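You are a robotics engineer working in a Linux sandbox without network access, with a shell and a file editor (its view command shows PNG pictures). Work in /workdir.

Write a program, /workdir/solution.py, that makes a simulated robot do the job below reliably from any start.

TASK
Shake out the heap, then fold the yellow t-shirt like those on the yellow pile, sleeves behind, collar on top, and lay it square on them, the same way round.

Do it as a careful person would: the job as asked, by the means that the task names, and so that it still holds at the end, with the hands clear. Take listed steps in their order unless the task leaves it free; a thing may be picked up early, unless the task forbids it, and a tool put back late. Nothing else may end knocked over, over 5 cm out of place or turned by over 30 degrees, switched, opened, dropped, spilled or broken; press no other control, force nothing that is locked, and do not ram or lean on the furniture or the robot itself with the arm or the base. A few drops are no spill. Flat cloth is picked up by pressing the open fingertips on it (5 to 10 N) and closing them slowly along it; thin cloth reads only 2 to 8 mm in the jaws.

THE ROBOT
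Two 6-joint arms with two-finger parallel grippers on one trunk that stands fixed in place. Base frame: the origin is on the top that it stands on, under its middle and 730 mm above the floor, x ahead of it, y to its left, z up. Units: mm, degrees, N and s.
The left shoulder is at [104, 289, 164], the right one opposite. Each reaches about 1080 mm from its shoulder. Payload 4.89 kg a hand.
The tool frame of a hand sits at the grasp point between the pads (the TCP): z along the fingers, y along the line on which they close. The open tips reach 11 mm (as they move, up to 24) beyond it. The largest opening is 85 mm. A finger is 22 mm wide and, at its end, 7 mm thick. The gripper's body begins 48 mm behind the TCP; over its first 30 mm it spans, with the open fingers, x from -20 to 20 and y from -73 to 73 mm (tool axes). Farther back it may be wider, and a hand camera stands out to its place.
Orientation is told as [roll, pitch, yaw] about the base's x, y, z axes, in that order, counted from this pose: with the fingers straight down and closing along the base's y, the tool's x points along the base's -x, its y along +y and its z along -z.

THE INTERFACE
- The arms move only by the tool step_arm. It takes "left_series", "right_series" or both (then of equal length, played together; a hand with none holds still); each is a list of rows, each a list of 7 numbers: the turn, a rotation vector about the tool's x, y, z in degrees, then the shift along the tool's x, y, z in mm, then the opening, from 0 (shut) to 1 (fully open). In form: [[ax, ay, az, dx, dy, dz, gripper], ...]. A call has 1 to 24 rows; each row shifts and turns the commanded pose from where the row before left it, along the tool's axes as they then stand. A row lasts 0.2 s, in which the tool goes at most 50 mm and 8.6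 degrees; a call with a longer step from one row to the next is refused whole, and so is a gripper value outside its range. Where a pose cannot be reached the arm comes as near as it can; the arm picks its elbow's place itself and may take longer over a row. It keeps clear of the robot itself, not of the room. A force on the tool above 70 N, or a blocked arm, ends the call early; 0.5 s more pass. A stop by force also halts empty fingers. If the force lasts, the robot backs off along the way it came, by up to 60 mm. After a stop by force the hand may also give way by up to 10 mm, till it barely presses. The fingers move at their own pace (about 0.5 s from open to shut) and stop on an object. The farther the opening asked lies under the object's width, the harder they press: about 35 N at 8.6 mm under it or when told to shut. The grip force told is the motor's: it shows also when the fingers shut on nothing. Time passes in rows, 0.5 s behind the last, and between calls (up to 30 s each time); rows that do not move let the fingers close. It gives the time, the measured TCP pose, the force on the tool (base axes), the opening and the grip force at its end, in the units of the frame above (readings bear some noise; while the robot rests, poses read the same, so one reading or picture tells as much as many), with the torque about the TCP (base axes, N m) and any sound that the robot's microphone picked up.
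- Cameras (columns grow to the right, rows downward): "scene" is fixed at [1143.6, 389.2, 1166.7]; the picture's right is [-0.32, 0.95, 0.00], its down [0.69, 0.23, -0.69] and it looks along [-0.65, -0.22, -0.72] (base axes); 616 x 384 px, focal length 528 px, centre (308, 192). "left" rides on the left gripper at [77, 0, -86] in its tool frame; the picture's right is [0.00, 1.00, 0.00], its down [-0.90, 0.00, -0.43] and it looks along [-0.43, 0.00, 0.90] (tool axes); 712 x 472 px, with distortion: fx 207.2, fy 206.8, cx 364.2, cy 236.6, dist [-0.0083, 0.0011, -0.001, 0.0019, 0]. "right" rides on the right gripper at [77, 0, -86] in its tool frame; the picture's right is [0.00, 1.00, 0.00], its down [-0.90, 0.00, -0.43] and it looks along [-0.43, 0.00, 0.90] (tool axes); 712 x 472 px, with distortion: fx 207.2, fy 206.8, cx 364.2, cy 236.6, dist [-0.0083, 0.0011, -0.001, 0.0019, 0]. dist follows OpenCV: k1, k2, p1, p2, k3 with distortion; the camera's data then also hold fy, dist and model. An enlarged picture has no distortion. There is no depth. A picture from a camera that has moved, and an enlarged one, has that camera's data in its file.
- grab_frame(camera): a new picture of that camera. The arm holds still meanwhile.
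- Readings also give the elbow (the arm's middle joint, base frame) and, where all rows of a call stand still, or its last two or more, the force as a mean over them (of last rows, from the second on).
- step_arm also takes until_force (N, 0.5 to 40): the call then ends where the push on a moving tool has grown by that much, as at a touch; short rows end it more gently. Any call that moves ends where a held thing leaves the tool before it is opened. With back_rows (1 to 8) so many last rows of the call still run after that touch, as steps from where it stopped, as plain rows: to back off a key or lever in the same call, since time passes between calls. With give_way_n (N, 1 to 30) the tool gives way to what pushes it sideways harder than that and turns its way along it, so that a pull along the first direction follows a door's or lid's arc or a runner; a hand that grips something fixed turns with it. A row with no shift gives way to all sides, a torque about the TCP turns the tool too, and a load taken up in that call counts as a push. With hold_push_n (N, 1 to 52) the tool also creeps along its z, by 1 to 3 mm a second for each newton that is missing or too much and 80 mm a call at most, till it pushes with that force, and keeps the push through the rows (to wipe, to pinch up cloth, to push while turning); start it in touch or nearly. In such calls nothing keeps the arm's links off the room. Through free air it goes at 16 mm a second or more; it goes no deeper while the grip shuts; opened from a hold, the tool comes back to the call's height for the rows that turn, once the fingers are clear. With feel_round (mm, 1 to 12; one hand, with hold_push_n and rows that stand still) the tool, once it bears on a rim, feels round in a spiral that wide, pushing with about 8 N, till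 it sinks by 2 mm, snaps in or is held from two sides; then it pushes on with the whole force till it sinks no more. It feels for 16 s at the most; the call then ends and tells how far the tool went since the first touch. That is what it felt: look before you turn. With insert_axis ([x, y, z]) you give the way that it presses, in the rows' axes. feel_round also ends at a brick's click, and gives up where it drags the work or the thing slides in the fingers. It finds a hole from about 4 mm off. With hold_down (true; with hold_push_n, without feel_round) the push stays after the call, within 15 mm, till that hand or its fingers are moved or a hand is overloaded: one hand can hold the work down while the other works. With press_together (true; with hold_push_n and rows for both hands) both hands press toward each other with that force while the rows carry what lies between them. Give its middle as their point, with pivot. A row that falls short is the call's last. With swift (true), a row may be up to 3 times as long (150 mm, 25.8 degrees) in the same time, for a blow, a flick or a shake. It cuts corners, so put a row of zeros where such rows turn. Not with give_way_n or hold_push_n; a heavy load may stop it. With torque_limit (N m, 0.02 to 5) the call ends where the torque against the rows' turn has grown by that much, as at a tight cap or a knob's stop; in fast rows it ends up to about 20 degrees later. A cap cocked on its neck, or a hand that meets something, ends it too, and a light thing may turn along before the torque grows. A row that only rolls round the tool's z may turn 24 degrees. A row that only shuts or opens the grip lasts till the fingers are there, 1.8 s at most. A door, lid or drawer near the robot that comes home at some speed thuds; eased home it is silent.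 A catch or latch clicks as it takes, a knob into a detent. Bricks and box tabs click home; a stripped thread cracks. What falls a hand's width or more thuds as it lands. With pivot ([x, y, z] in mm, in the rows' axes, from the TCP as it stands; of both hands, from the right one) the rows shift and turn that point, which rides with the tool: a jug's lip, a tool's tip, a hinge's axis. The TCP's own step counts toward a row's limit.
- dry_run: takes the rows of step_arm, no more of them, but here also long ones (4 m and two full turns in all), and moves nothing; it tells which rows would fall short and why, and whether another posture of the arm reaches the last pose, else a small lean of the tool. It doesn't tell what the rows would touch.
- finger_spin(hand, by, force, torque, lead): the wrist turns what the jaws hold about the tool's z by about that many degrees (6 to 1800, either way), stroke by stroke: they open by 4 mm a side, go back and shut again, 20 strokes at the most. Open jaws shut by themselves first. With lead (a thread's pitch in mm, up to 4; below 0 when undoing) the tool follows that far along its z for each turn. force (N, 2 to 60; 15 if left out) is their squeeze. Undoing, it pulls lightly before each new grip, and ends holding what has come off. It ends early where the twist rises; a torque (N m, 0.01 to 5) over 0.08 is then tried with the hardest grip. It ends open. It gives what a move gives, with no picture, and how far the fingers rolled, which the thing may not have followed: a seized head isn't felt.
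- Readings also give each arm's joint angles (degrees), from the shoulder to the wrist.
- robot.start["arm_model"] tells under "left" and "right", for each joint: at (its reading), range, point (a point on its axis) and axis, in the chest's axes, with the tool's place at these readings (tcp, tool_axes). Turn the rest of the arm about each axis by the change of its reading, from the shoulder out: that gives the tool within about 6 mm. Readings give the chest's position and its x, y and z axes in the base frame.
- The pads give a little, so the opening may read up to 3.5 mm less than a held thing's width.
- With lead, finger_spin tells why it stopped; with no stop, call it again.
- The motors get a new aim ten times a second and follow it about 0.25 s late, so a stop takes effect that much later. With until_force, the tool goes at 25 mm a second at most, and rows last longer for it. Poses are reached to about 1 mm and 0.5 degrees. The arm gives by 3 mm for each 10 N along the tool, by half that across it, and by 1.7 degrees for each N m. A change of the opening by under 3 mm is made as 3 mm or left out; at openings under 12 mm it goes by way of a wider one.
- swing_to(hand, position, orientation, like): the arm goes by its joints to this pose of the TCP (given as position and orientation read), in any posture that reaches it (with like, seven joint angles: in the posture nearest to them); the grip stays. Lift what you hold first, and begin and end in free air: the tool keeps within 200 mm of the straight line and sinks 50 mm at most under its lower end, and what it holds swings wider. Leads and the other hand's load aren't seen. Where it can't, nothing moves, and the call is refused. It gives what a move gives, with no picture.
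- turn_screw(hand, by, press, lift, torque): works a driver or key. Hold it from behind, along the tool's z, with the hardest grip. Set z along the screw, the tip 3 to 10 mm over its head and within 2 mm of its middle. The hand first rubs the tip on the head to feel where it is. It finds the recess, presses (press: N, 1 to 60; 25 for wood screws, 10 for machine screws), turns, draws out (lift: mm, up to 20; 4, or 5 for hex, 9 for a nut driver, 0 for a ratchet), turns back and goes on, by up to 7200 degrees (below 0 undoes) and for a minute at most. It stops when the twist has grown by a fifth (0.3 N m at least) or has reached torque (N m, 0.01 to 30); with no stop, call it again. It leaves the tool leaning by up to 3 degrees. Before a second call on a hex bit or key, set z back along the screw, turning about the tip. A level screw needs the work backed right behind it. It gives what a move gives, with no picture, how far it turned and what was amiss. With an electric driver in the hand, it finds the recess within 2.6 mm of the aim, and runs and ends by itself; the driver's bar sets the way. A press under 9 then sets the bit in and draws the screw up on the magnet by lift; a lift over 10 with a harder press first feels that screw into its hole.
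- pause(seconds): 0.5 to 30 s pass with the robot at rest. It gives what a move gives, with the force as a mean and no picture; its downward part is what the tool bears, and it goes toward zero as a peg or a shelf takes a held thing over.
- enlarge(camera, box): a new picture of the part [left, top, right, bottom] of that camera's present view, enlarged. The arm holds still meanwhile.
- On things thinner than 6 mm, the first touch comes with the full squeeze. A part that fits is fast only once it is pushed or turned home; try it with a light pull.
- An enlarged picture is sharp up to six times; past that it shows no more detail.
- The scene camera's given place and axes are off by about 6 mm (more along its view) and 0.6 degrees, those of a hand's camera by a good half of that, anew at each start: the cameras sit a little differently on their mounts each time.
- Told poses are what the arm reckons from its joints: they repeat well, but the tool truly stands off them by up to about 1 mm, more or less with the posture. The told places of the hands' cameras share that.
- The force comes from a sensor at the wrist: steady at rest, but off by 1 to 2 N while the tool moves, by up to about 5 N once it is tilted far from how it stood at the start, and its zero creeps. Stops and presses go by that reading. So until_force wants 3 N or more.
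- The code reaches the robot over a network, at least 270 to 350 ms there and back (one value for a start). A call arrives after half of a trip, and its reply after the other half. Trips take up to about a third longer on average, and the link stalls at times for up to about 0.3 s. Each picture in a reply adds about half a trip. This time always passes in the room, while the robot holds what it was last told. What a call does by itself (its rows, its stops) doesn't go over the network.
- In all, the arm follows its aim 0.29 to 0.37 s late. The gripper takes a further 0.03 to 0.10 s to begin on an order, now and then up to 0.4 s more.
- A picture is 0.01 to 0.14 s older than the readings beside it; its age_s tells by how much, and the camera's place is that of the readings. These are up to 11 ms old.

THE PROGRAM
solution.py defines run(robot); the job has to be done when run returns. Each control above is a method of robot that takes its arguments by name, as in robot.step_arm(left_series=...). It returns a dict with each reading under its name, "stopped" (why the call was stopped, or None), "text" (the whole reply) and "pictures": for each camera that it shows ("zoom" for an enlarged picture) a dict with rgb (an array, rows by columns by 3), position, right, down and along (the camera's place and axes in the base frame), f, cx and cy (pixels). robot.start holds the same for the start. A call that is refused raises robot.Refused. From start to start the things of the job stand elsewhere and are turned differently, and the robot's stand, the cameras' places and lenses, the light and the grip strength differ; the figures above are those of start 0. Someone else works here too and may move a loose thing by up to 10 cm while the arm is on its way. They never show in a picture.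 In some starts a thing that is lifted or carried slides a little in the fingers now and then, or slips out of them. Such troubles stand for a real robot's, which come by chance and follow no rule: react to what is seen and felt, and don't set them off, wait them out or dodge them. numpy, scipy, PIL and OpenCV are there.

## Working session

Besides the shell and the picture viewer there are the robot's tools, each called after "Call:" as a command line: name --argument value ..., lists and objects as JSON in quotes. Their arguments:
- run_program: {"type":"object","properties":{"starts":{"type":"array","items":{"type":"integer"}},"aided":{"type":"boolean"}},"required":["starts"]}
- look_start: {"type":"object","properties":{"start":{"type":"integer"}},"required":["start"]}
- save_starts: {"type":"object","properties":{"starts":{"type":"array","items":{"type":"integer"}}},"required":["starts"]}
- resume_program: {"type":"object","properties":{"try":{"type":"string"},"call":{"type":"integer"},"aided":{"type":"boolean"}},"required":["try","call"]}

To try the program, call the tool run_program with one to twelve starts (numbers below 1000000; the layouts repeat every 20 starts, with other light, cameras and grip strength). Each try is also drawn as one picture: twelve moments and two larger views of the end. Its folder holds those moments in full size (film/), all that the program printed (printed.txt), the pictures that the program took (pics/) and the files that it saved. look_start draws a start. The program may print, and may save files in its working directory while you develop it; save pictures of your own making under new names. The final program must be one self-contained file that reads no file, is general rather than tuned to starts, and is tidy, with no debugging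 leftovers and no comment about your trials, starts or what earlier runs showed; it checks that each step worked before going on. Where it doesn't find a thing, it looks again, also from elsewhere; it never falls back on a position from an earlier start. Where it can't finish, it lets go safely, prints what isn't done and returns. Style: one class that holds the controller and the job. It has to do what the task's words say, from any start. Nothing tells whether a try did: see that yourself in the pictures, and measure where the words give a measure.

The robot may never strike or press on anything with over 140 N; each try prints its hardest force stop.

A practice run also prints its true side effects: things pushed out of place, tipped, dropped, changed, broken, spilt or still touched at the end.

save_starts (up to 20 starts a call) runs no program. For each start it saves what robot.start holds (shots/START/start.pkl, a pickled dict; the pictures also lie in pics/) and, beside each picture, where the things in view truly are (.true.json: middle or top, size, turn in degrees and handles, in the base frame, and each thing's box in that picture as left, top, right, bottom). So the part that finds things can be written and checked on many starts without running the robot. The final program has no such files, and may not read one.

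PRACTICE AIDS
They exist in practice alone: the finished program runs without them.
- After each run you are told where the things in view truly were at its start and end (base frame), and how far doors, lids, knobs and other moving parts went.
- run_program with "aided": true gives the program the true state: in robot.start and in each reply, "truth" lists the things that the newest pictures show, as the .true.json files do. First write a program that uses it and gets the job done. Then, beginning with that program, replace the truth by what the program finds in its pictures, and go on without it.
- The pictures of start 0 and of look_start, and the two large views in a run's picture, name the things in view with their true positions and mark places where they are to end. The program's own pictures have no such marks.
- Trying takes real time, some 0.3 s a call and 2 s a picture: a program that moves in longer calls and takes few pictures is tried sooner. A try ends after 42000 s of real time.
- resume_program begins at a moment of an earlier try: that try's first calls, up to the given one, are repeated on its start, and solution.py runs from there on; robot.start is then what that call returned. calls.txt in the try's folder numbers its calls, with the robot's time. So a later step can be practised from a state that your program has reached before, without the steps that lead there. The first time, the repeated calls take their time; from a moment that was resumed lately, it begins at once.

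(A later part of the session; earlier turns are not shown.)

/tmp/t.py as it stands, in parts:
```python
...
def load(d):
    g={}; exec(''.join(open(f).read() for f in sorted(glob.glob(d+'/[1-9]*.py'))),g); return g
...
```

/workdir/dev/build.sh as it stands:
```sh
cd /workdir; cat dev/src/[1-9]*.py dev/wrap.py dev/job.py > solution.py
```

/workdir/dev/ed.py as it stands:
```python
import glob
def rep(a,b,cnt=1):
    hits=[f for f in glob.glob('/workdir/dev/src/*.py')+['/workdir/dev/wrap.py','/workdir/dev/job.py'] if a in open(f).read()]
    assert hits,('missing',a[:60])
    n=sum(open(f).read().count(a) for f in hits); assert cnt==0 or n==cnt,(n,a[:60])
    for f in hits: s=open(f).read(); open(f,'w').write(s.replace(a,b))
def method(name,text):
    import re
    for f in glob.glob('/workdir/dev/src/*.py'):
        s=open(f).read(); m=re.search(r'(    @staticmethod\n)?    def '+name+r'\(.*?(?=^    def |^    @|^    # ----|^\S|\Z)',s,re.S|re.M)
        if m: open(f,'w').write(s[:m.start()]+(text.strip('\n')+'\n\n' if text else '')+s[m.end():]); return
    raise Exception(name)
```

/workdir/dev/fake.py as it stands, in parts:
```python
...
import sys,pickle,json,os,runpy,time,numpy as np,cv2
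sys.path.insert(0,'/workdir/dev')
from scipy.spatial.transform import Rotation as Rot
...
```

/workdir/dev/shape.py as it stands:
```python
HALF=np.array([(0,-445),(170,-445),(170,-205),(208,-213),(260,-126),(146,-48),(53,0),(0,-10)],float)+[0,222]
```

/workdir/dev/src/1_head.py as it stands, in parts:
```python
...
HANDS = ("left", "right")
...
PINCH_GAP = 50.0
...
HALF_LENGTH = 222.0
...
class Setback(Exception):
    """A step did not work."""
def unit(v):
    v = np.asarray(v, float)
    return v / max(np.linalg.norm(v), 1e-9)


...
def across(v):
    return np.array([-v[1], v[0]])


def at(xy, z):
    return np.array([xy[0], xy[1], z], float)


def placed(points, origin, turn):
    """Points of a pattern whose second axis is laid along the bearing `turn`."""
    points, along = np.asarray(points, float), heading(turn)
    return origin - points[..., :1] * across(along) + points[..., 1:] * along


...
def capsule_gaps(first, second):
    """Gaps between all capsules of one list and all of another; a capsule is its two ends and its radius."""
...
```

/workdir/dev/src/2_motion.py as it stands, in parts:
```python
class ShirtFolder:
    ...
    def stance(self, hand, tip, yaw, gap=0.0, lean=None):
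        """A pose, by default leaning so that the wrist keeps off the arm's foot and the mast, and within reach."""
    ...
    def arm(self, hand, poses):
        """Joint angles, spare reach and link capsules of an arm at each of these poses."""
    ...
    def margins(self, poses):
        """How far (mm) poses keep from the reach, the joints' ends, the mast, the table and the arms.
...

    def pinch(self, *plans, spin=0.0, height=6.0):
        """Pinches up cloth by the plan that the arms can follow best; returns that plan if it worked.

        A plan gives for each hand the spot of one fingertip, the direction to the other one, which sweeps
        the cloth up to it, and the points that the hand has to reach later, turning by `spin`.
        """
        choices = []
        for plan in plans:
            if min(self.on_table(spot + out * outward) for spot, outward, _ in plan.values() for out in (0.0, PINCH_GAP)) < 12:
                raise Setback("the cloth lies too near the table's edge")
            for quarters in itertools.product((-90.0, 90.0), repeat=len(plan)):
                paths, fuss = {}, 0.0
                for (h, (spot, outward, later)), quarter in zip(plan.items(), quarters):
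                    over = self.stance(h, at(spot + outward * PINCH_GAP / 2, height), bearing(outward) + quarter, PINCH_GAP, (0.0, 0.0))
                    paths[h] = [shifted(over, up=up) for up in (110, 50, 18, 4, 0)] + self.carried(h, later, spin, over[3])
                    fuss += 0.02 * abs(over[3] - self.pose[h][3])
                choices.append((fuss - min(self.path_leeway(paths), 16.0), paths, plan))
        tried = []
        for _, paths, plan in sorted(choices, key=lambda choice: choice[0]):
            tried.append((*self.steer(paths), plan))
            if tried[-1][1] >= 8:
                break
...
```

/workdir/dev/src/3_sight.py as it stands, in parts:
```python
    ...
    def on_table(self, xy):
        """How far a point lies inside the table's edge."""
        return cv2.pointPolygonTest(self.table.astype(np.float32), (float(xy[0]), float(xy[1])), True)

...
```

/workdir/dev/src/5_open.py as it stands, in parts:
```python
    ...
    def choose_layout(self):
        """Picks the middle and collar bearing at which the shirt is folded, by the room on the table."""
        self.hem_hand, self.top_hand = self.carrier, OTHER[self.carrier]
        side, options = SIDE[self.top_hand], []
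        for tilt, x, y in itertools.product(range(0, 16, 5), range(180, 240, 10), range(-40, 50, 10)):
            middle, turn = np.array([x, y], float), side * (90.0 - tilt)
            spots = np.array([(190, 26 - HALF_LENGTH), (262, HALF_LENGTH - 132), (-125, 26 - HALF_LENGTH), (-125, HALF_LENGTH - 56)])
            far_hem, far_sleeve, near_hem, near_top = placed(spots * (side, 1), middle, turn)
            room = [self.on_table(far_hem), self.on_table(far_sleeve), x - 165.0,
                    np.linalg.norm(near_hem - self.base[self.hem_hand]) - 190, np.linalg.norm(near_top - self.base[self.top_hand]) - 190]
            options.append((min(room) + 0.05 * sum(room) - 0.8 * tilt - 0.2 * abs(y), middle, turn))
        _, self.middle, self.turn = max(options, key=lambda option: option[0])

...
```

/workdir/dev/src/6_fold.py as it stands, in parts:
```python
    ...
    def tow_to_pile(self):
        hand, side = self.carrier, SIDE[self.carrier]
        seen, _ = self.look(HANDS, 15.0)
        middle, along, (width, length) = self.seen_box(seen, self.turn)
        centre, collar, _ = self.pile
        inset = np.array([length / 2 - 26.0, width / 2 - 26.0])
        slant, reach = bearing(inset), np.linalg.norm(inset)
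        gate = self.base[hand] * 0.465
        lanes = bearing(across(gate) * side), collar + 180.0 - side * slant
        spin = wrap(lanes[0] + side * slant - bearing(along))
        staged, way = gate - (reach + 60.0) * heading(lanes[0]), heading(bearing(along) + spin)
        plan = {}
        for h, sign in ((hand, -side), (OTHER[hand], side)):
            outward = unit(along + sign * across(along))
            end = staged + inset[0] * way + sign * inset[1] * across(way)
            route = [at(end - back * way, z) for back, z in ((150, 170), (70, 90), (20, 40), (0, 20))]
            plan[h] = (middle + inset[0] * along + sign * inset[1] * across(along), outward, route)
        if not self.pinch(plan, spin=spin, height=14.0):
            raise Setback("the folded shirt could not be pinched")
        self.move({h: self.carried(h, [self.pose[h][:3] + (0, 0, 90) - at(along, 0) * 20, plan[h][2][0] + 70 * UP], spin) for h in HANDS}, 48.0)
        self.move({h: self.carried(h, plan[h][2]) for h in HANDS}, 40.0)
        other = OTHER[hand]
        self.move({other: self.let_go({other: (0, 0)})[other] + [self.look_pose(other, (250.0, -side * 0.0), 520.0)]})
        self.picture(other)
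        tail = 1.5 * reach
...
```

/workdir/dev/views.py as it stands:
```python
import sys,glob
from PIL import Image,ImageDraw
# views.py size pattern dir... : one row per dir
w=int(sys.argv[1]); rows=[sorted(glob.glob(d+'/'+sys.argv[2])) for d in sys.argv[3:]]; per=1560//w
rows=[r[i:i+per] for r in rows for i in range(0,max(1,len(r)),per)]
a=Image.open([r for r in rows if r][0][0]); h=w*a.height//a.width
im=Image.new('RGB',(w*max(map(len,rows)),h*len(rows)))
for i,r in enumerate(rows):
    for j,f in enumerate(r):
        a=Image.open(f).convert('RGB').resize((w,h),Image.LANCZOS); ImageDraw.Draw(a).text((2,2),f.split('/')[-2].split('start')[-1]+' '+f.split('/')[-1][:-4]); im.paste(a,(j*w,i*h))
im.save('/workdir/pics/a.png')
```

```bash
cd /workdir/dev; cat > /tmp/e5.py <<'EOF'
import sys; sys.path.insert(0,'/workdir/dev')
from ed import *
rep('''            spots = np.array([(190, 26 - HALF_LENGTH), (262, HALF_LENGTH - 132), (-125, 26 - HALF_LENGTH), (-125, HALF_LENGTH - 56)])
            far_hem, far_sleeve, near_hem, near_top = placed(spots * (side, 1), middle, turn)
            room = [self.on_table(far_hem), self.on_table(far_sleeve), x - 165.0,
''','''            spots = np.array([(190, 26 - HALF_LENGTH), (250, HALF_LENGTH - 120), (105, HALF_LENGTH + 10), (-125, 26 - HALF_LENGTH), (-125, HALF_LENGTH - 56)])
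            *far, near_hem, near_top = placed(spots * (side, 1), middle, turn)
            room = [*map(self.on_table, far), x - 165.0,
''')
rep('''            if min(self.on_table(spot + out * outward) for spot, outward, _ in plan.values() for out in (0.0, PINCH_GAP)) < 12:
                raise Setback("the cloth lies too near the table's edge")
''','')
rep('''over = self.stance(h, at(spot + outward * PINCH_GAP / 2, height)''','''over = self.stance(h, at(self.off_edge(spot + outward * PINCH_GAP / 2, outward), height)''')
rep('''    def pinch(self, *plans''','''    def off_edge(self, middle, outward):
        """The point nearest to `middle` at which both open fingertips stand on the table."""
        for back in range(0, 36, 3):
            if min(self.on_table(middle + (out - back) * outward) for out in (-PINCH_GAP / 2, PINCH_GAP / 2)) > 12:
                return middle - back * outward
        raise Setback("the cloth lies too near the table's edge")

    def pinch(self, *plans''')
EOF
python3 /tmp/e5.py; sh build.sh; cd /workdir/dev; grep -n -A12 open_out /tmp/fake/3/log.txt | head -24| cut -c1-200; (FLAT=up TOW=0 python3 fake.py 10 1 & FLAT=down TOW=1 python3 fake.py 0 5; wait) | cut -c1-300; grep SETBACK /tmp/fake/{0,1,5,10}/log.txt; python3 - <<'EOF'
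import pickle
for n in range(20):
    s=pickle.load(open(f'/workdir/shots/{n}/start.pkl','rb')); print(n,int(abs(s['right_position'][0])+abs(s['left_position'][1]))%2,end='; ')
EOF
```

```text
97:[20|164.4] open_out   l[385,-104,122,-100,0,0] F0 g4.0/0
98-[20|166.5] spread   l[440,127,470,-100,3,-3] F0 g4.0/0 r[440,-127,470,50,3,3] F0 g4.0/0
99-[20|167.6] spread  SHORT force l[440,128,470,-100,2,-2] F0 g4.0/0 r[439,-128,470,50,2,2] F0 g4.0/0
100:[20|169.3] open_out   l[540,69,535,-100,33,-24] F0 g4.0/0 r[540,-167,480,90,17,9] F0 g4.0/0
101:[21|173.0] open_out   l[100,69,22,-100,-18,-12] F0 g4.0/0 r[100,-167,22,90,-3,-18] F0 g4.0/0
102:[21|175.1] open_out   l[100,69,103,-100,-18,-12] F0 g50.0/0 r[100,-167,98,90,-3,-18] F0 g50.0/0
103:[21|177.0] open_out   l[359,190,475,0,-4,0] F0 g85.0/0 r[359,-190,475,0,-4,0] F0 g85.0/0
104-    truth [[383,-277,2],[47,-216,2],[527,32,2],[10,94,2],[279,169,2]] open 0 top 17
105-    view 13 fold_sides
106-    match (15,[254,-35],82,0.05)
107-    print True 6848
108-[22|180.4] turn_over   r[322,-244,6,81,0,0] F0 g50.0/0 l[383,93,6,82,0,0] F0 g50.0/0
109-[22|183.1] turn_over PINCH  r[297,-241,2,81,0,0] F0 g4.0/0 l[358,97,2,82,0,0] F0 g4.0/0
110-[22|185.2] turn_over   l[585,96,390,80,14,-9] F0 g4.0/0 r[524,-251,390,80,0,0] F0 g4.0/0
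111-[23|188.5] turn_over   l[181,167,13,80,-5,11] F0 g4.0/0 r[120,-180,13,80,-5,-20] F0 g4.0/0
112-[23|190.6] turn_over   l[132,176,91,80,-5,11] F0 g50.0/0 r[71,-171,89,80,-5,-20] F0 g50.0/0
113-[23|192.3] turn_over   l[359,190,475,0,-4,0] F0 g85.0/0 r[359,-190,475,0,-4,0] F0 g85.0/0
114-    truth [[173,-203,2],[370,-242,2],[303,111,2],[515,52,2],[274,213,2]] open 0 top 34
115-    view 14 fold_sides
10 sim 80s real 9s box [-100.  -71.] [146.  62.] ['path fold_in_half (-15,right joints,{l:[129,-210,50,-1,-36,1,50] r:[277,-215,57,179,-28,16,50]}) 0.0s', 'path fold_in_half (5,both arms,{l:[130,-182,50,-1,0,0,50] r:[278,-187,57,179,-4,16,50]}) 0.0s']
1 sim 81s real 8s box [-111.  -70.] [129.  86.] []
STOPPED a way is not clear
0 sim 76s real 10s box [225. 430.] [508. 716.] ['path tow_to_pile (-10,right mast,{l:[306,-51,32,-50,-15,18,50] r:[117,-34,32,40,-9,-8,50]}) 0.2s', 'path tow_to_pile (-32,right joints,{l:[181,-65,20,7,0,0,0] r:[87,-187,20,277,29,-19,0]}) 0.2s', 'path tow_to_pile (-132,left joints,{l:[181,-65,20,187,
5 sim 103s real 13s box [-123.  -99.] [138. 159.] ['path tow_to_pile (4,right mast,{l:[305,14,64,-42,-18,16,50] r:[111,4,64,48,-8,-9,50]}) 0.2s', 'path tow_to_pile (-4,left joints,{l:[305,14,32,-222,-27,24,50] r:[111,4,32,48,-16,-18,50]}) 0.2s', 'path tow_to_pile (-33,right joints,{l:[304,-157,170,-
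0 0; 1 1; 2 0; 3 1; 4 1; 5 1; 6 0; 7 0; 8 1; 9 1; 10 1; 11 0; 12 1; 13 1; 14 1; 15 0; 16 0; 17 1; 18 0; 19 1; 
```

```bash
cd /workdir/dev; cat > /tmp/e6.py <<'EOF'
import sys; sys.path.insert(0,'/workdir/dev')
from ed import *
rep('''            outward = unit(along + sign * across(along))
''','')
rep('''across(along), outward, route)''','''across(along), along, route)''')
rep("np.array([length / 2 - 26.0, width / 2 - 26.0])","np.array([length / 2 - 32.0, width / 2 - 22.0])")
EOF
python3 /tmp/e6.py; sh build.sh; cd /workdir/dev; (FLAT=up TOW=1 python3 fake.py 10 1 4 & FLAT=up TOW=1 python3 fake.py 0 5 3; wait) | cut -c1-200; grep SETBACK /tmp/fake/{0,1,5,10,3,4}/log.txt
```

```text
10 sim 84s real 10s box [-140. -104.] [144. 195.] ['path fold_in_half (-15,right joints,{l:[129,-210,50,-1,-36,1,50] r:[277,-215,57,179,-28,16,50]}) 0.0s', 'path fold_in_half (5,both arms,{l:[130,-182
1 sim 86s real 10s box [-105. -104.] [145. 225.] []
4 sim 88s real 10s box [-113.  -98.] [120. 213.] []
0 sim 86s real 10s box [-100. -106.] [148. 205.] []
5 sim 88s real 11s box [-133. -111.] [132. 189.] ['path fold_in_half (2.55,left arm,{l:[127,230,24,5,-36,-3,50] r:[276,227,24,185,-36,-3,50]}) 0.2s', 'path fold_in_half (-7,both arms,{l:[276,227,24,-1
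3 sim 86s real 10s box [-105. -118.] [101. 217.] []
```

Call:
run_program --starts '[0,1,2,3,4,6]' --aided true

```text
start 0: the program ran to its end; ended at 174 s after 76 calls; force stops 0; side effects: none; picture: runs/013_start0/film.png
truly, at the start (base frame, mm): yellow band t-shirt middle [338.0, 51.0, 35.0], its own corners (two of the hem, then the upper outer ends) [[266.0, 15.0, 2.0], [323.0, 68.0, 1.0], [402.0, -27.0, 1.0], [250.0, 84.0, 3.0]], the middle of its top edge [445.0, 51.0, 2.0], 17% lying open
truly, at the end (base frame, mm): yellow band t-shirt middle [194.0, 29.0, 7.0], its own corners (two of the hem, then the upper outer ends) [[213.0, -218.0, 9.0], [125.0, -216.0, 7.0], [258.0, 150.0, 8.0], [288.0, 159.0, 23.0]], the middle of its top edge [214.0, 247.0, 2.0], 51% lying open

start 1: the program ran to its end; ended at 186 s after 79 calls; force stops 0; side effects: none; picture: runs/013_start1/film.png
truly, at the start (base frame, mm): yellow band t-shirt middle [352.0, 51.0, 35.0], its own corners (two of the hem, then the upper outer ends) [[293.0, -4.0, 2.0], [332.0, 63.0, 1.0], [434.0, -5.0, 1.0], [257.0, 57.0, 3.0]], the middle of its top edge [453.0, 82.0, 2.0], 17% lying open
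truly, at the end (base frame, mm): yellow band t-shirt middle [184.0, -117.0, 15.0], its own corners (two of the hem, then the upper outer ends) [[207.0, -237.0, 10.0], [145.0, -221.0, 7.0], [219.0, -173.0, 28.0], [255.0, -61.0, 11.0]], the middle of its top edge [188.0, -190.0, 37.0], 25% lying open

start 2: the program ran to its end; ended at 176 s after 79 calls; force stops 0; side effects: none; picture: runs/013_start2/film.png
truly, at the start (base frame, mm): yellow band t-shirt middle [348.0, 211.0, 35.0], its own corners (two of the hem, then the upper outer ends) [[291.0, 154.0, 2.0], [329.0, 223.0, 1.0], [432.0, 156.0, 1.0], [254.0, 215.0, 3.0]], the middle of its top edge [449.0, 244.0, 2.0], 17% lying open
truly, at the end (base frame, mm): yellow band t-shirt middle [201.0, -123.0, 13.0], its own corners (two of the hem, then the upper outer ends) [[235.0, -263.0, 16.0], [140.0, -212.0, 6.0], [207.0, -197.0, 7.0], [207.0, -70.0, 5.0]], the middle of its top edge [244.0, -235.0, 17.0], 27% lying open

start 3: the program ran to its end; ended at 222 s after 98 calls; force stops 0; side effects: none; picture: runs/013_start3/film.png
truly, at the start (base frame, mm): yellow band t-shirt middle [386.0, 165.0, 35.0], its own corners (two of the hem, then the upper outer ends) [[318.0, 121.0, 2.0], [369.0, 181.0, 1.0], [457.0, 94.0, 1.0], [294.0, 189.0, 3.0]], the middle of its top edge [492.0, 176.0, 2.0], 17% lying open
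truly, at the end (base frame, mm): yellow band t-shirt middle [310.0, -15.0, 26.0], its own corners (two of the hem, then the upper outer ends) [[326.0, -126.0, 2.0], [247.0, -105.0, 1.0], [307.0, 15.0, 1.0], [359.0, -11.0, 15.0]], the middle of its top edge [283.0, 62.0, 2.0], 20% lying open

start 4: the program ran to its end; ended at 176 s after 79 calls; force stops 0; side effects: none; picture: runs/013_start4/film.png
truly, at the start (base frame, mm): yellow band t-shirt middle [248.0, 34.0, 35.0], its own corners (two of the hem, then the upper outer ends) [[197.0, -28.0, 2.0], [227.0, 44.0, 1.0], [337.0, -12.0, 1.0], [153.0, 28.0, 3.0]], the middle of its top edge [345.0, 77.0, 2.0], 17% lying open
truly, at the end (base frame, mm): yellow band t-shirt middle [192.0, -117.0, 13.0], its own corners (two of the hem, then the upper outer ends) [[215.0, -240.0, 10.0], [129.0, -228.0, 7.0], [212.0, -170.0, 18.0], [300.0, -64.0, 20.0]], the middle of its top edge [206.0, -222.0, 18.0], 27% lying open

start 6: the program ran to its end; ended at 228 s after 101 calls; force stops 0; side effects: none; picture: runs/013_start6/film.png
truly, at the start (base frame, mm): yellow band t-shirt middle [298.0, 10.0, 35.0], its own corners (two of the hem, then the upper outer ends) [[224.0, -24.0, 2.0], [283.0, 28.0, 1.0], [358.0, -70.0, 1.0], [211.0, 46.0, 3.0]], the middle of its top edge [404.0, 6.0, 2.0], 17% lying open
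truly, at the end (base frame, mm): yellow band t-shirt middle [293.0, -11.0, 29.0], its own corners (two of the hem, then the upper outer ends) [[320.0, 105.0, 9.0], [197.0, 63.0, 7.0], [325.0, -77.0, 2.0], [323.0, -87.0, 46.0]], the middle of its top edge [223.0, -53.0, 2.0], 19% lying open
```

```bash
cd /workdir; for n in 0 1 2 3 4 6; do echo "== $n"; grep -E "SETBACK|STOPPED|CRASH|path|match|print|box|layout|SHORT st.*(block|70)" runs/013_start$n/log.txt | cut -c1-190; tail -4 runs/013_start$n/log.txt | cut -c1-200; done; cd dev; python3 views.py 260 'view0[5-9].png' /workdir/runs/013_start{0,1,2,4}
```

```text
== 0
layout [190,-10] 85
    match (6,[212,-255],90,0.04)
[1530|97.0] spread  SHORT stopped in row 3 (right hand): the force on the tool changed by as much as was asked; the  l[440,182,469,85,1,-1] F2 g2.4/35 r[440,-184,470,50,1,1] F1 g4.3/9
    match (12,[231,27],82,0.07)
    print False 704
    match (3,[188,28],88,0.12)
    match (4,[192,36],84,0.11)
    print False 160
    box [180,12] 87 [198,479]
   path fold_in_half (-19,left arm,{l:[118,236,24,-3,-24,1,50] r:[266,240,24,-3,-36,2,50]}) 0.2s
   path fold_in_half (-16,both arms,{l:[266,240,24,-3,-36,2,50] r:[118,236,24,-3,-24,1,50]}) 0.2s
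   path fold_in_half (2.72,left arm,{l:[118,236,24,-3,-36,2,50] r:[266,240,24,177,-36,2,50]}) 0.2s
   path fold_in_half (-11,left arm,{l:[118,236,6,-183,-12,1,50] r:[266,240,6,-3,-36,2,50]}) 0.2s
   path fold_in_half (-9,both arms,{l:[266,240,24,-3,-36,2,50] r:[118,236,24,177,-12,1,50]}) 0.2s
   path fold_in_half (-15,both arms,{l:[266,240,10,-183,-36,2,50] r:[118,236,10,-3,-24,1,50]}) 0.2s
SETBACK a hand did not arrive
SETBACK a hand did not arrive
[2464|168.7] put_down   l[267,239,300,-179,-34,0] F3 g50.4/0
[2472|170.9] put_down   r[131,211,300,166,-6,0] F1 g50.4/0
[2483|173.5] put_down   l[359,190,475,0,-4,0] F2 g85.3/0 r[359,-189,476,0,-4,0] F1 g85.3/0
== 1
layout [190,-10] 85
    match (6,[190,-247],100,0.05)
[1753|99.6] spread  SHORT stopped in row 3 (right hand): the force on the tool changed by as much as was asked; the  l[439,184,468,85,1,-1] F4 g3.3/10 r[439,-184,470,50,1,1] F3 g3.9/27
    match (10,[227,12],85,0.06)
    print True 2352
    match (0,[180,11],91,0.14)
    print True 2048
    match (5,[199,28],85,0.10)
    print False 112
    box [181,10] 86 [185,477]
   path fold_in_half (-7,both arms,{l:[272,240,24,-184,-36,3,50] r:[122,228,24,-4,-24,2,50]}) 0.2s
   path fold_in_half (-7,both arms,{l:[272,240,24,-4,-36,3,50] r:[122,228,24,-4,-24,2,50]}) 0.2s
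   path fold_in_half (-6,left arm,{l:[122,228,24,-4,-24,2,50] r:[272,240,24,-4,-36,3,50]}) 0.2s
   path fold_in_half (-6,both arms,{l:[90,-229,50,-4,-36,3,50] r:[237,-261,54,176,-40,-7,50]}) 0.0s
SETBACK a hand did not arrive
SETBACK a hand did not arrive
[2976|181.3] put_down  SHORT None l[92,-197,28,-4,-24,1] F2 g50.1/0
[3007|183.7] put_down  SHORT None r[239,-234,239,176,-40,-7] F1 g49.5/0
[3023|186.3] put_down   l[360,191,474,0,-4,0] F1 g85.2/0 r[361,-190,475,0,-4,0] F1 g85.2/0
== 2
layout [220,0] 80
    match (6,[193,-255],87,0.05)
[1659|96.3] spread  SHORT stopped in row 3 (right hand): the force on the tool changed by as much as was asked; the  l[441,183,467,-100,1,-1] F2 g2.7/31 r[439,-182,470,50,1,1] F3 g4.1/31
    match (9,[214,15],90,0.03)
    print True 1952
    match (0,[209,1],84,0.18)
    print True 2672
    match (5,[235,19],77,0.10)
    print False 224
    box [210,2] 84 [201,474]
SETBACK a hand did not arrive
SETBACK a hand did not arrive
[2815|171.4] put_down  SHORT None l[111,-231,71,-6,-25,-13] F1 g50.0/0
[2819|173.1] put_down  SHORT None r[257,-251,101,174,-29,-3] F1 g50.3/0
[2823|175.7] put_down   l[359,191,474,0,-4,0] F1 g84.8/0 r[359,-190,475,0,-4,0] F1 g85.2/0
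== 3
layout [200,30] 90
    match (5,[157,-168],104,0.67)
SETBACK the shirt did not open
    match (4,[168,-201],104,0.26)
SETBACK the shirt did not open
[3574|214.3] put_down   l[430,420,330,-10,0,0] F1 g85.2/0 r[205,-222,329,50,-12,-17] F1 g4.1/33
[3615|217.4] put_down   r[290,-60,90,45,8,14] F1 g4.1/33
[3646|219.8] put_down   r[290,-60,167,45,8,14] F1 g50.0/0
[3664|221.5] put_down   l[359,190,475,0,-4,0] F1 g85.2/0 r[358,-190,475,0,-4,0] F1 g85.2/0
== 4
layout [190,-10] 90
    match (6,[169,-283],92,0.03)
[1610|92.6] spread  SHORT stopped in row 2 (left hand): the force on the tool changed by as much as was asked; the c l[440,169,467,-90,2,-2] F2 g3.1/35 r[440,-170,471,50,2,2] F3 g4.3/35
    match (13,[254,7],84,0.11)
    print False 1040
    match (4,[209,17],92,0.12)
    match (6,[211,23],87,0.11)
    print False 128
    box [186,0] 90 [200,477]
   path fold_in_half (-4,both arms,{l:[260,231,24,-180,-36,0,50] r:[112,211,24,0,-24,0,50]}) 0.2s
SETBACK a hand did not arrive
SETBACK a hand did not arrive
[2794|171.0] put_down  SHORT None l[110,-229,21,0,-40,0] F1 g49.9/0
[2823|172.7] put_down  SHORT None r[260,-255,84,180,-50,-7] F3 g50.3/0
[2856|175.6] put_down   l[359,190,475,0,-4,0] F1 g85.0/0 r[358,-190,474,0,-4,0] F1 g85.0/0
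== 6
layout [190,0] 90
    match (4,[179,-276],100,0.13)
[1568|96.2] spread  SHORT stopped in row 2 (right hand): the force on the tool changed by as much as was asked; the  l[442,158,467,-90,2,-2] F2 g3.2/16 r[440,-159,470,50,2,2] F2 g4.0/30
    match (0,[118,42],81,0.61)
SETBACK the shirt does not lie open
    match (5,[221,-276],100,0.26)
    match (5,[225,-272],100,0.25)
SETBACK the shirt did not open
[3364|220.4] put_down   l[430,421,331,-10,0,0] F0 g85.2/0 r[206,-249,330,50,-17,-20] F2 g2.9/12
[3411|223.6] put_down   r[290,-59,91,45,8,14] F2 g2.9/12
[3452|226.4] put_down   r[291,-60,167,45,8,14] F1 g50.1/0
[3468|228.0] put_down   l[359,191,475,0,-4,1] F1 g85.2/0 r[360,-191,475,0,-4,0] F2 g84.8/0
```

View /workdir/pics/a.png

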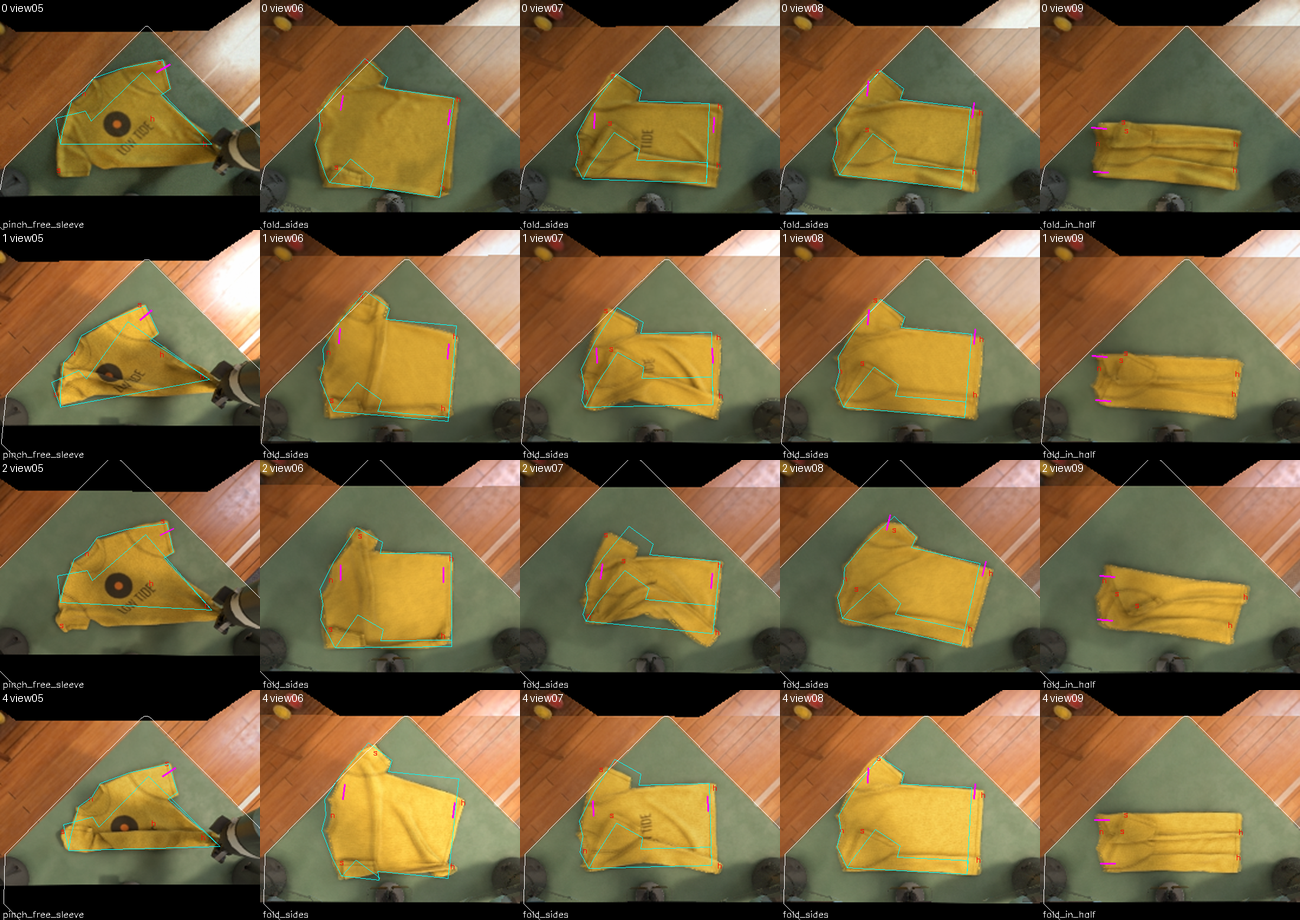

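```bash
cd /workdir; for n in 0 1 2 4; do echo "== $n"; grep -A30 "view 9" runs/013_start$n/log.txt | grep -v path | cut -c1-220; done; cat runs/013_start2/printed.txt | tail -5
```

```text
== 0
    view 9 fold_in_half
    box [180,12] 87 [198,479]
[2457|165.8] fold_in_half  SHORT None l[267,239,122,-179,-34,0] F3 g50.0/0 r[131,211,135,166,-6,0] F2 g50.4/0
SETBACK a hand did not arrive
[2464|168.7] put_down   l[267,239,300,-179,-34,0] F3 g50.4/0
[2472|170.9] put_down   r[131,211,300,166,-6,0] F1 g50.4/0
[2483|173.5] put_down   l[359,190,475,0,-4,0] F2 g85.3/0 r[359,-189,476,0,-4,0] F1 g85.3/0
== 1
    view 9 fold_in_half
    box [181,10] 86 [185,477]
[2718|169.0] fold_in_half   l[121,228,6,-4,-36,3] F13 g50.7/1 r[273,239,5,176,-36,3] F3 g50.4/0
[2785|171.8] fold_in_half PINCH  l[122,204,9,-4,-36,3] F13 g3.9/27 r[270,215,7,176,-36,3] F10 g3.3/27
[2906|177.3] fold_in_half   l[94,-174,20,-4,0,0] F1 g3.9/26 r[241,-207,19,176,-40,-7] F4 g3.3/27
[2953|179.8] fold_in_half  SHORT None l[93,-197,24,-4,-24,2] F2 g50.1/0 r[239,-235,53,176,-40,-7] F2 g49.5/0
SETBACK a hand did not arrive
[2976|181.3] put_down  SHORT None l[92,-197,28,-4,-24,1] F2 g50.1/0
[3007|183.7] put_down  SHORT None r[239,-234,239,176,-40,-7] F1 g49.5/0
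[3023|186.3] put_down   l[360,191,474,0,-4,0] F1 g85.2/0 r[361,-190,475,0,-4,0] F1 g85.2/0
== 2
    view 9 fold_in_half
    box [210,2] 84 [201,474]
[2594|159.9] fold_in_half   l[156,220,5,-6,-24,3] F6 g50.3/1 r[305,213,4,174,-24,2] F5 g50.3/1
[2648|162.7] fold_in_half PINCH  l[155,196,8,-6,-24,3] F6 g4.8/22 r[303,189,7,174,-24,3] F8 g3.2/31
[2753|167.2] fold_in_half   l[116,-177,19,-6,-2,-16] F3 g4.8/21 r[262,-201,20,174,-5,-6] F3 g3.2/31
[2810|169.8] fold_in_half  SHORT None l[111,-231,69,-6,-25,-13] F1 g50.0/0 r[257,-251,97,174,-29,-3] F1 g50.3/0
SETBACK a hand did not arrive
[2815|171.4] put_down  SHORT None l[111,-231,71,-6,-25,-13] F1 g50.0/0
[2819|173.1] put_down  SHORT None r[257,-251,101,174,-29,-3] F1 g50.3/0
[2823|175.7] put_down   l[359,191,474,0,-4,0] F1 g84.8/0 r[359,-190,475,0,-4,0] F1 g85.2/0
== 4
    view 9 fold_in_half
    box [186,0] 90 [200,477]
[2530|158.6] fold_in_half   l[111,210,6,0,-36,0] F10 g50.7/1 r[259,232,6,180,-36,0] F9 g50.3/1
[2597|161.9] fold_in_half PINCH  l[113,186,9,0,-36,0] F12 g3.9/12 r[261,207,9,180,-36,0] F10 g3.5/35
[2718|167.3] fold_in_half   l[110,-187,19,0,-16,0] F2 g3.9/12 r[260,-208,18,180,-38,-7] F2 g3.1/35
[2764|169.5] fold_in_half  SHORT None l[110,-229,20,0,-40,0] F2 g50.3/0 r[259,-255,21,180,-50,-7] F3 g50.3/0
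SETBACK a hand did not arrive
[2794|171.0] put_down  SHORT None l[110,-229,21,0,-40,0] F1 g49.9/0
[2823|172.7] put_down  SHORT None r[260,-255,84,180,-50,-7] F3 g50.3/0
[2856|175.6] put_down   l[359,190,475,0,-4,0] F1 g85.0/0 r[358,-190,474,0,-4,0] F1 g85.0/0
```

View /workdir/runs/013_start4/film.png

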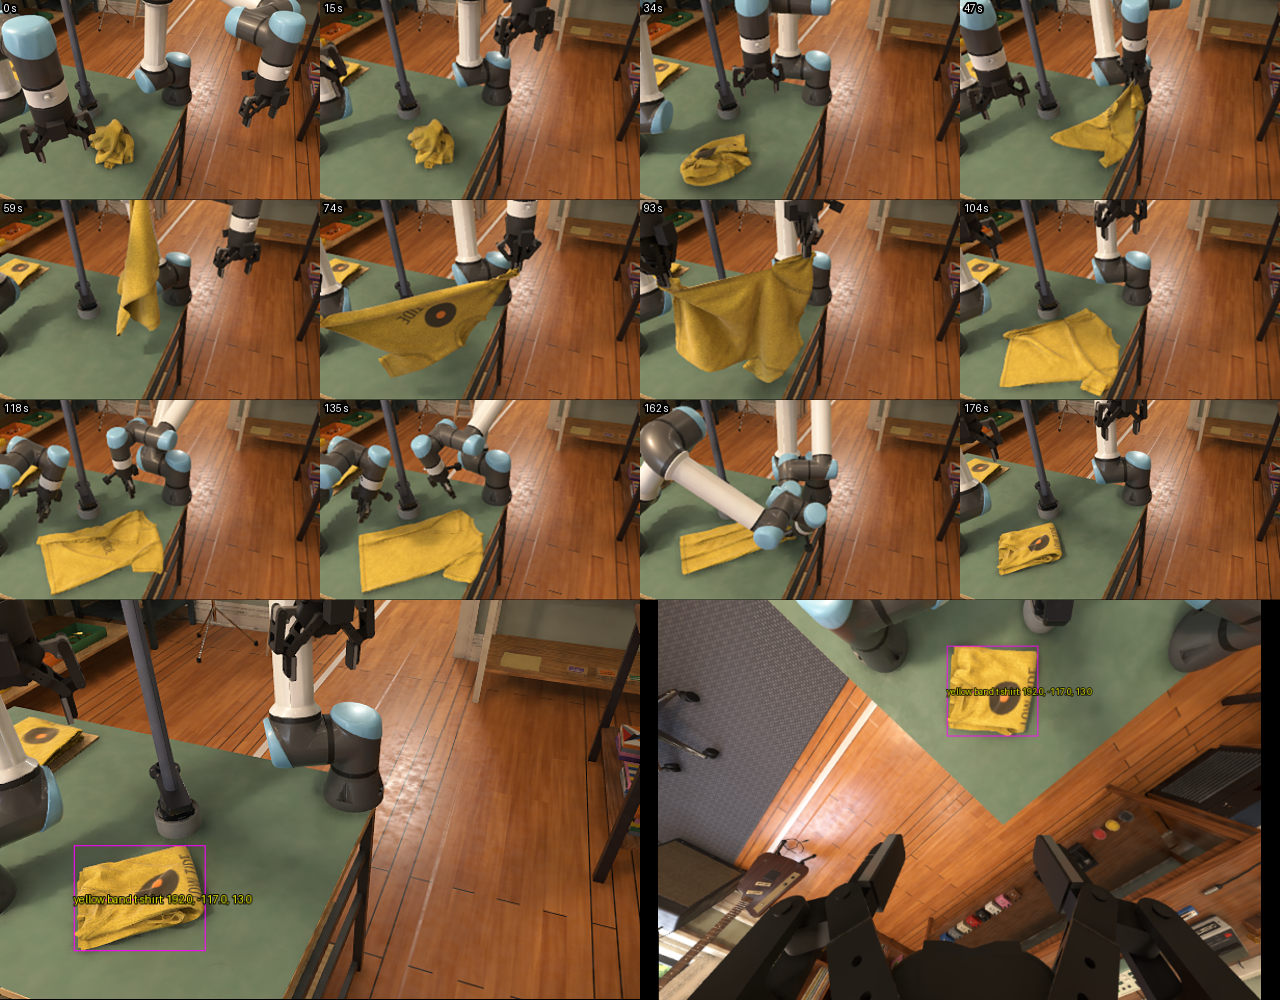

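```bash
cd /workdir; cat > /tmp/L.py <<'EOF'
import pickle,numpy as np,glob,types
exec(''.join(open(f).read() for f in sorted(glob.glob('/workdir/dev/src/[1-9]*.py'))))
def folder(n=0): return ShirtFolder(types.SimpleNamespace(start=pickle.load(open(f'/workdir/shots/{n}/start.pkl','rb'))))
NAMES='foot shoulder upper elbow fore wrist1 wrist2 wrist3 body cam fingers'.split()
EOF
cat > /tmp/t.py <<'EOF'
exec(open('/tmp/L.py').read())
for n,l,r in [(0,[267,239,122,-179,-34,0],[131,211,135,166,-6,0]),(1,[93,-197,24,-4,-24,2],[239,-235,53,176,-40,-7]),(1,[92,-197,28,-4,-24,1],[239,-234,239,176,-40,-7]),(2,[111,-231,69,-6,-25,-13],[257,-251,97,174,-29,-3]),(2,[111,-231,71,-6,-25,-13],[257,-251,101,174,-29,-3]),(4,[110,-229,20,0,-40,0],[259,-255,21,180,-50,-7]),(4,[110,-229,21,0,-40,0],[260,-255,84,180,-50,-7]),
  (1,[121,228,6,-4,-36,3],[273,239,5,176,-36,3]),(1,[94,-174,20,-4,0,0],[241,-207,19,176,-40,-7]),(4,[111,210,6,0,-36,0],[259,232,6,180,-36,0]),(4,[110,-187,19,0,-16,0],[260,-208,18,180,-38,-7]),(2,[116,-177,19,-6,-2,-16],[262,-201,20,174,-5,-6])]:
    F=folder(n); P={'left':np.array(l+[50.]),'right':np.array(r+[50.])}
    m={' '.join(k):round(float(v.min())) for k,v in F.margins(P).items() if v.min()<50}
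    g=capsule_gaps(*[F.arm(h,P[h][None])[2][0] for h in HANDS]); o=np.argsort(g.ravel())[:3]
    print(n,m,[(NAMES[i//11],NAMES[i%11],round(g.ravel()[i])) for i in o],F.arm('right',P['right'][None])[0].round())
EOF
python3 /tmp/t.py; grep -ri "short\|clear of" runs/013_start4/printed.txt | head -3; ls runs/013_start4/film | head -20
```

```text
0 {'left joints': 16, 'both arms': 29} [('shoulder', 'fingers', 29), ('upper', 'wrist3', 36), ('shoulder', 'body', 39)] [[ 69.  23.  90. 111.  96. -97.]]
1 {'right joints': 43, 'both arms': 5} [('cam', 'shoulder', 5), ('cam', 'upper', 20), ('body', 'shoulder', 30)] [[  13.    4.  130.   93.   92. -164.]]
1 {'right joints': 43, 'both arms': -2} [('wrist3', 'fingers', -2), ('wrist2', 'fingers', -2), ('cam', 'shoulder', 7)] [[  13.  -10.  111.   61.   92. -164.]]
2 {'right joints': 37, 'both arms': 20} [('cam', 'shoulder', 20), ('body', 'shoulder', 21), ('body', 'upper', 28)] [[   8.  -10.  131.   92.   91. -166.]]
2 {'right joints': 37, 'both arms': 21} [('body', 'shoulder', 21), ('cam', 'shoulder', 21), ('body', 'upper', 28)] [[   8.  -10.  131.   92.   91. -166.]]
4 {'left mast': 47, 'right joints': 19, 'right table': 29, 'both arms': 17} [('cam', 'shoulder', 17), ('wrist3', 'wrist2', 19), ('wrist3', 'wrist1', 23)] [[   8.   16.  125.   91.   90. -172.]]
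4 {'left mast': 48, 'right joints': 19, 'both arms': 9} [('wrist3', 'wrist3', 9), ('wrist2', 'wrist3', 9), ('cam', 'shoulder', 17)] [[   8.    9.  122.   80.   90. -172.]]
1 {'left arm': 17, 'right table': 47, 'both arms': 16} [('wrist3', 'wrist2', 16), ('wrist3', 'wrist1', 16), ('wrist2', 'wrist2', 26)] [[  50.   46.   75.   98.  119. -132.]]
1 {'left mast': 22, 'both arms': 17} [('wrist3', 'upper', 17), ('body', 'shoulder', 18), ('wrist2', 'upper', 19)] [[  16.   10.  129.   99.   94. -161.]]
4 {'left arm': 19, 'right table': 48, 'both arms': 10} [('wrist3', 'wrist2', 10), ('wrist3', 'wrist1', 10), ('wrist2', 'wrist2', 21)] [[  51.   45.   75.   96.  117. -135.]]
4 {'right joints': 39, 'both arms': 17} [('cam', 'shoulder', 17), ('cam', 'upper', 26), ('body', 'shoulder', 48)] [[  16.   11.  128.  100.   93. -165.]]
2 {'left mast': 17, 'both arms': 40} [('wrist3', 'wrist2', 40), ('wrist2', 'wrist2', 41), ('wrist3', 'wrist1', 41)] [[  24.   -8.  145.  131.   87. -150.]]
00_0s.png
01_15s.png
02_34s.png
03_47s.png
04_59s.png
05_74s.png
06_93s.png
07_104s.png
08_118s.png
09_135s.png
10_162s.png
11_176s.png
```

```bash
cd /workdir; grep -h -B1 "view [678]" runs/013_start{0,4}/log.txt | cut -c1-150; grep -rl "dry_run" runs/*/calls.txt | head -3; grep -rh -i "would fall\|falls short\|fall short" runs/00*/printed.txt runs/00*/log.txt 2>/dev/null | cut -c1-420 | sort | uniq | head -6; cd dev; python3 views.py 520 'view0[789].png' /workdir/runs/013_start{0,4}
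```

```text
    truth [[363,-228,2],[65,-174,18],[134,184,14],[496,82,-34],[281,238,2]] open 0.88 top 24
    view 6 fold_sides
--
    truth [[140,-228,8],[339,-231,2],[444,128,7],[283,138,12],[185,240,2]] open 0.72 top 21
    view 7 fold_sides
--
    truth [[318,-237,2],[118,-214,7],[262,149,12],[459,113,8],[217,247,2]] open 0.75 top 24
    view 8 fold_sides
--
    truth [[318,-244,2],[102,-208,4],[115,166,16],[489,51,1],[277,198,2]] open 0.77 top 44
    view 6 fold_sides
--
    truth [[104,-233,4],[369,-216,2],[432,168,-18],[277,132,5],[155,223,2]] open 0.72 top 29
    view 7 fold_sides
--
    truth [[343,-243,2],[125,-228,7],[224,165,10],[470,108,1],[225,234,2]] open 0.8 top 23
    view 8 fold_sides
runs/008_start2/calls.txt
```

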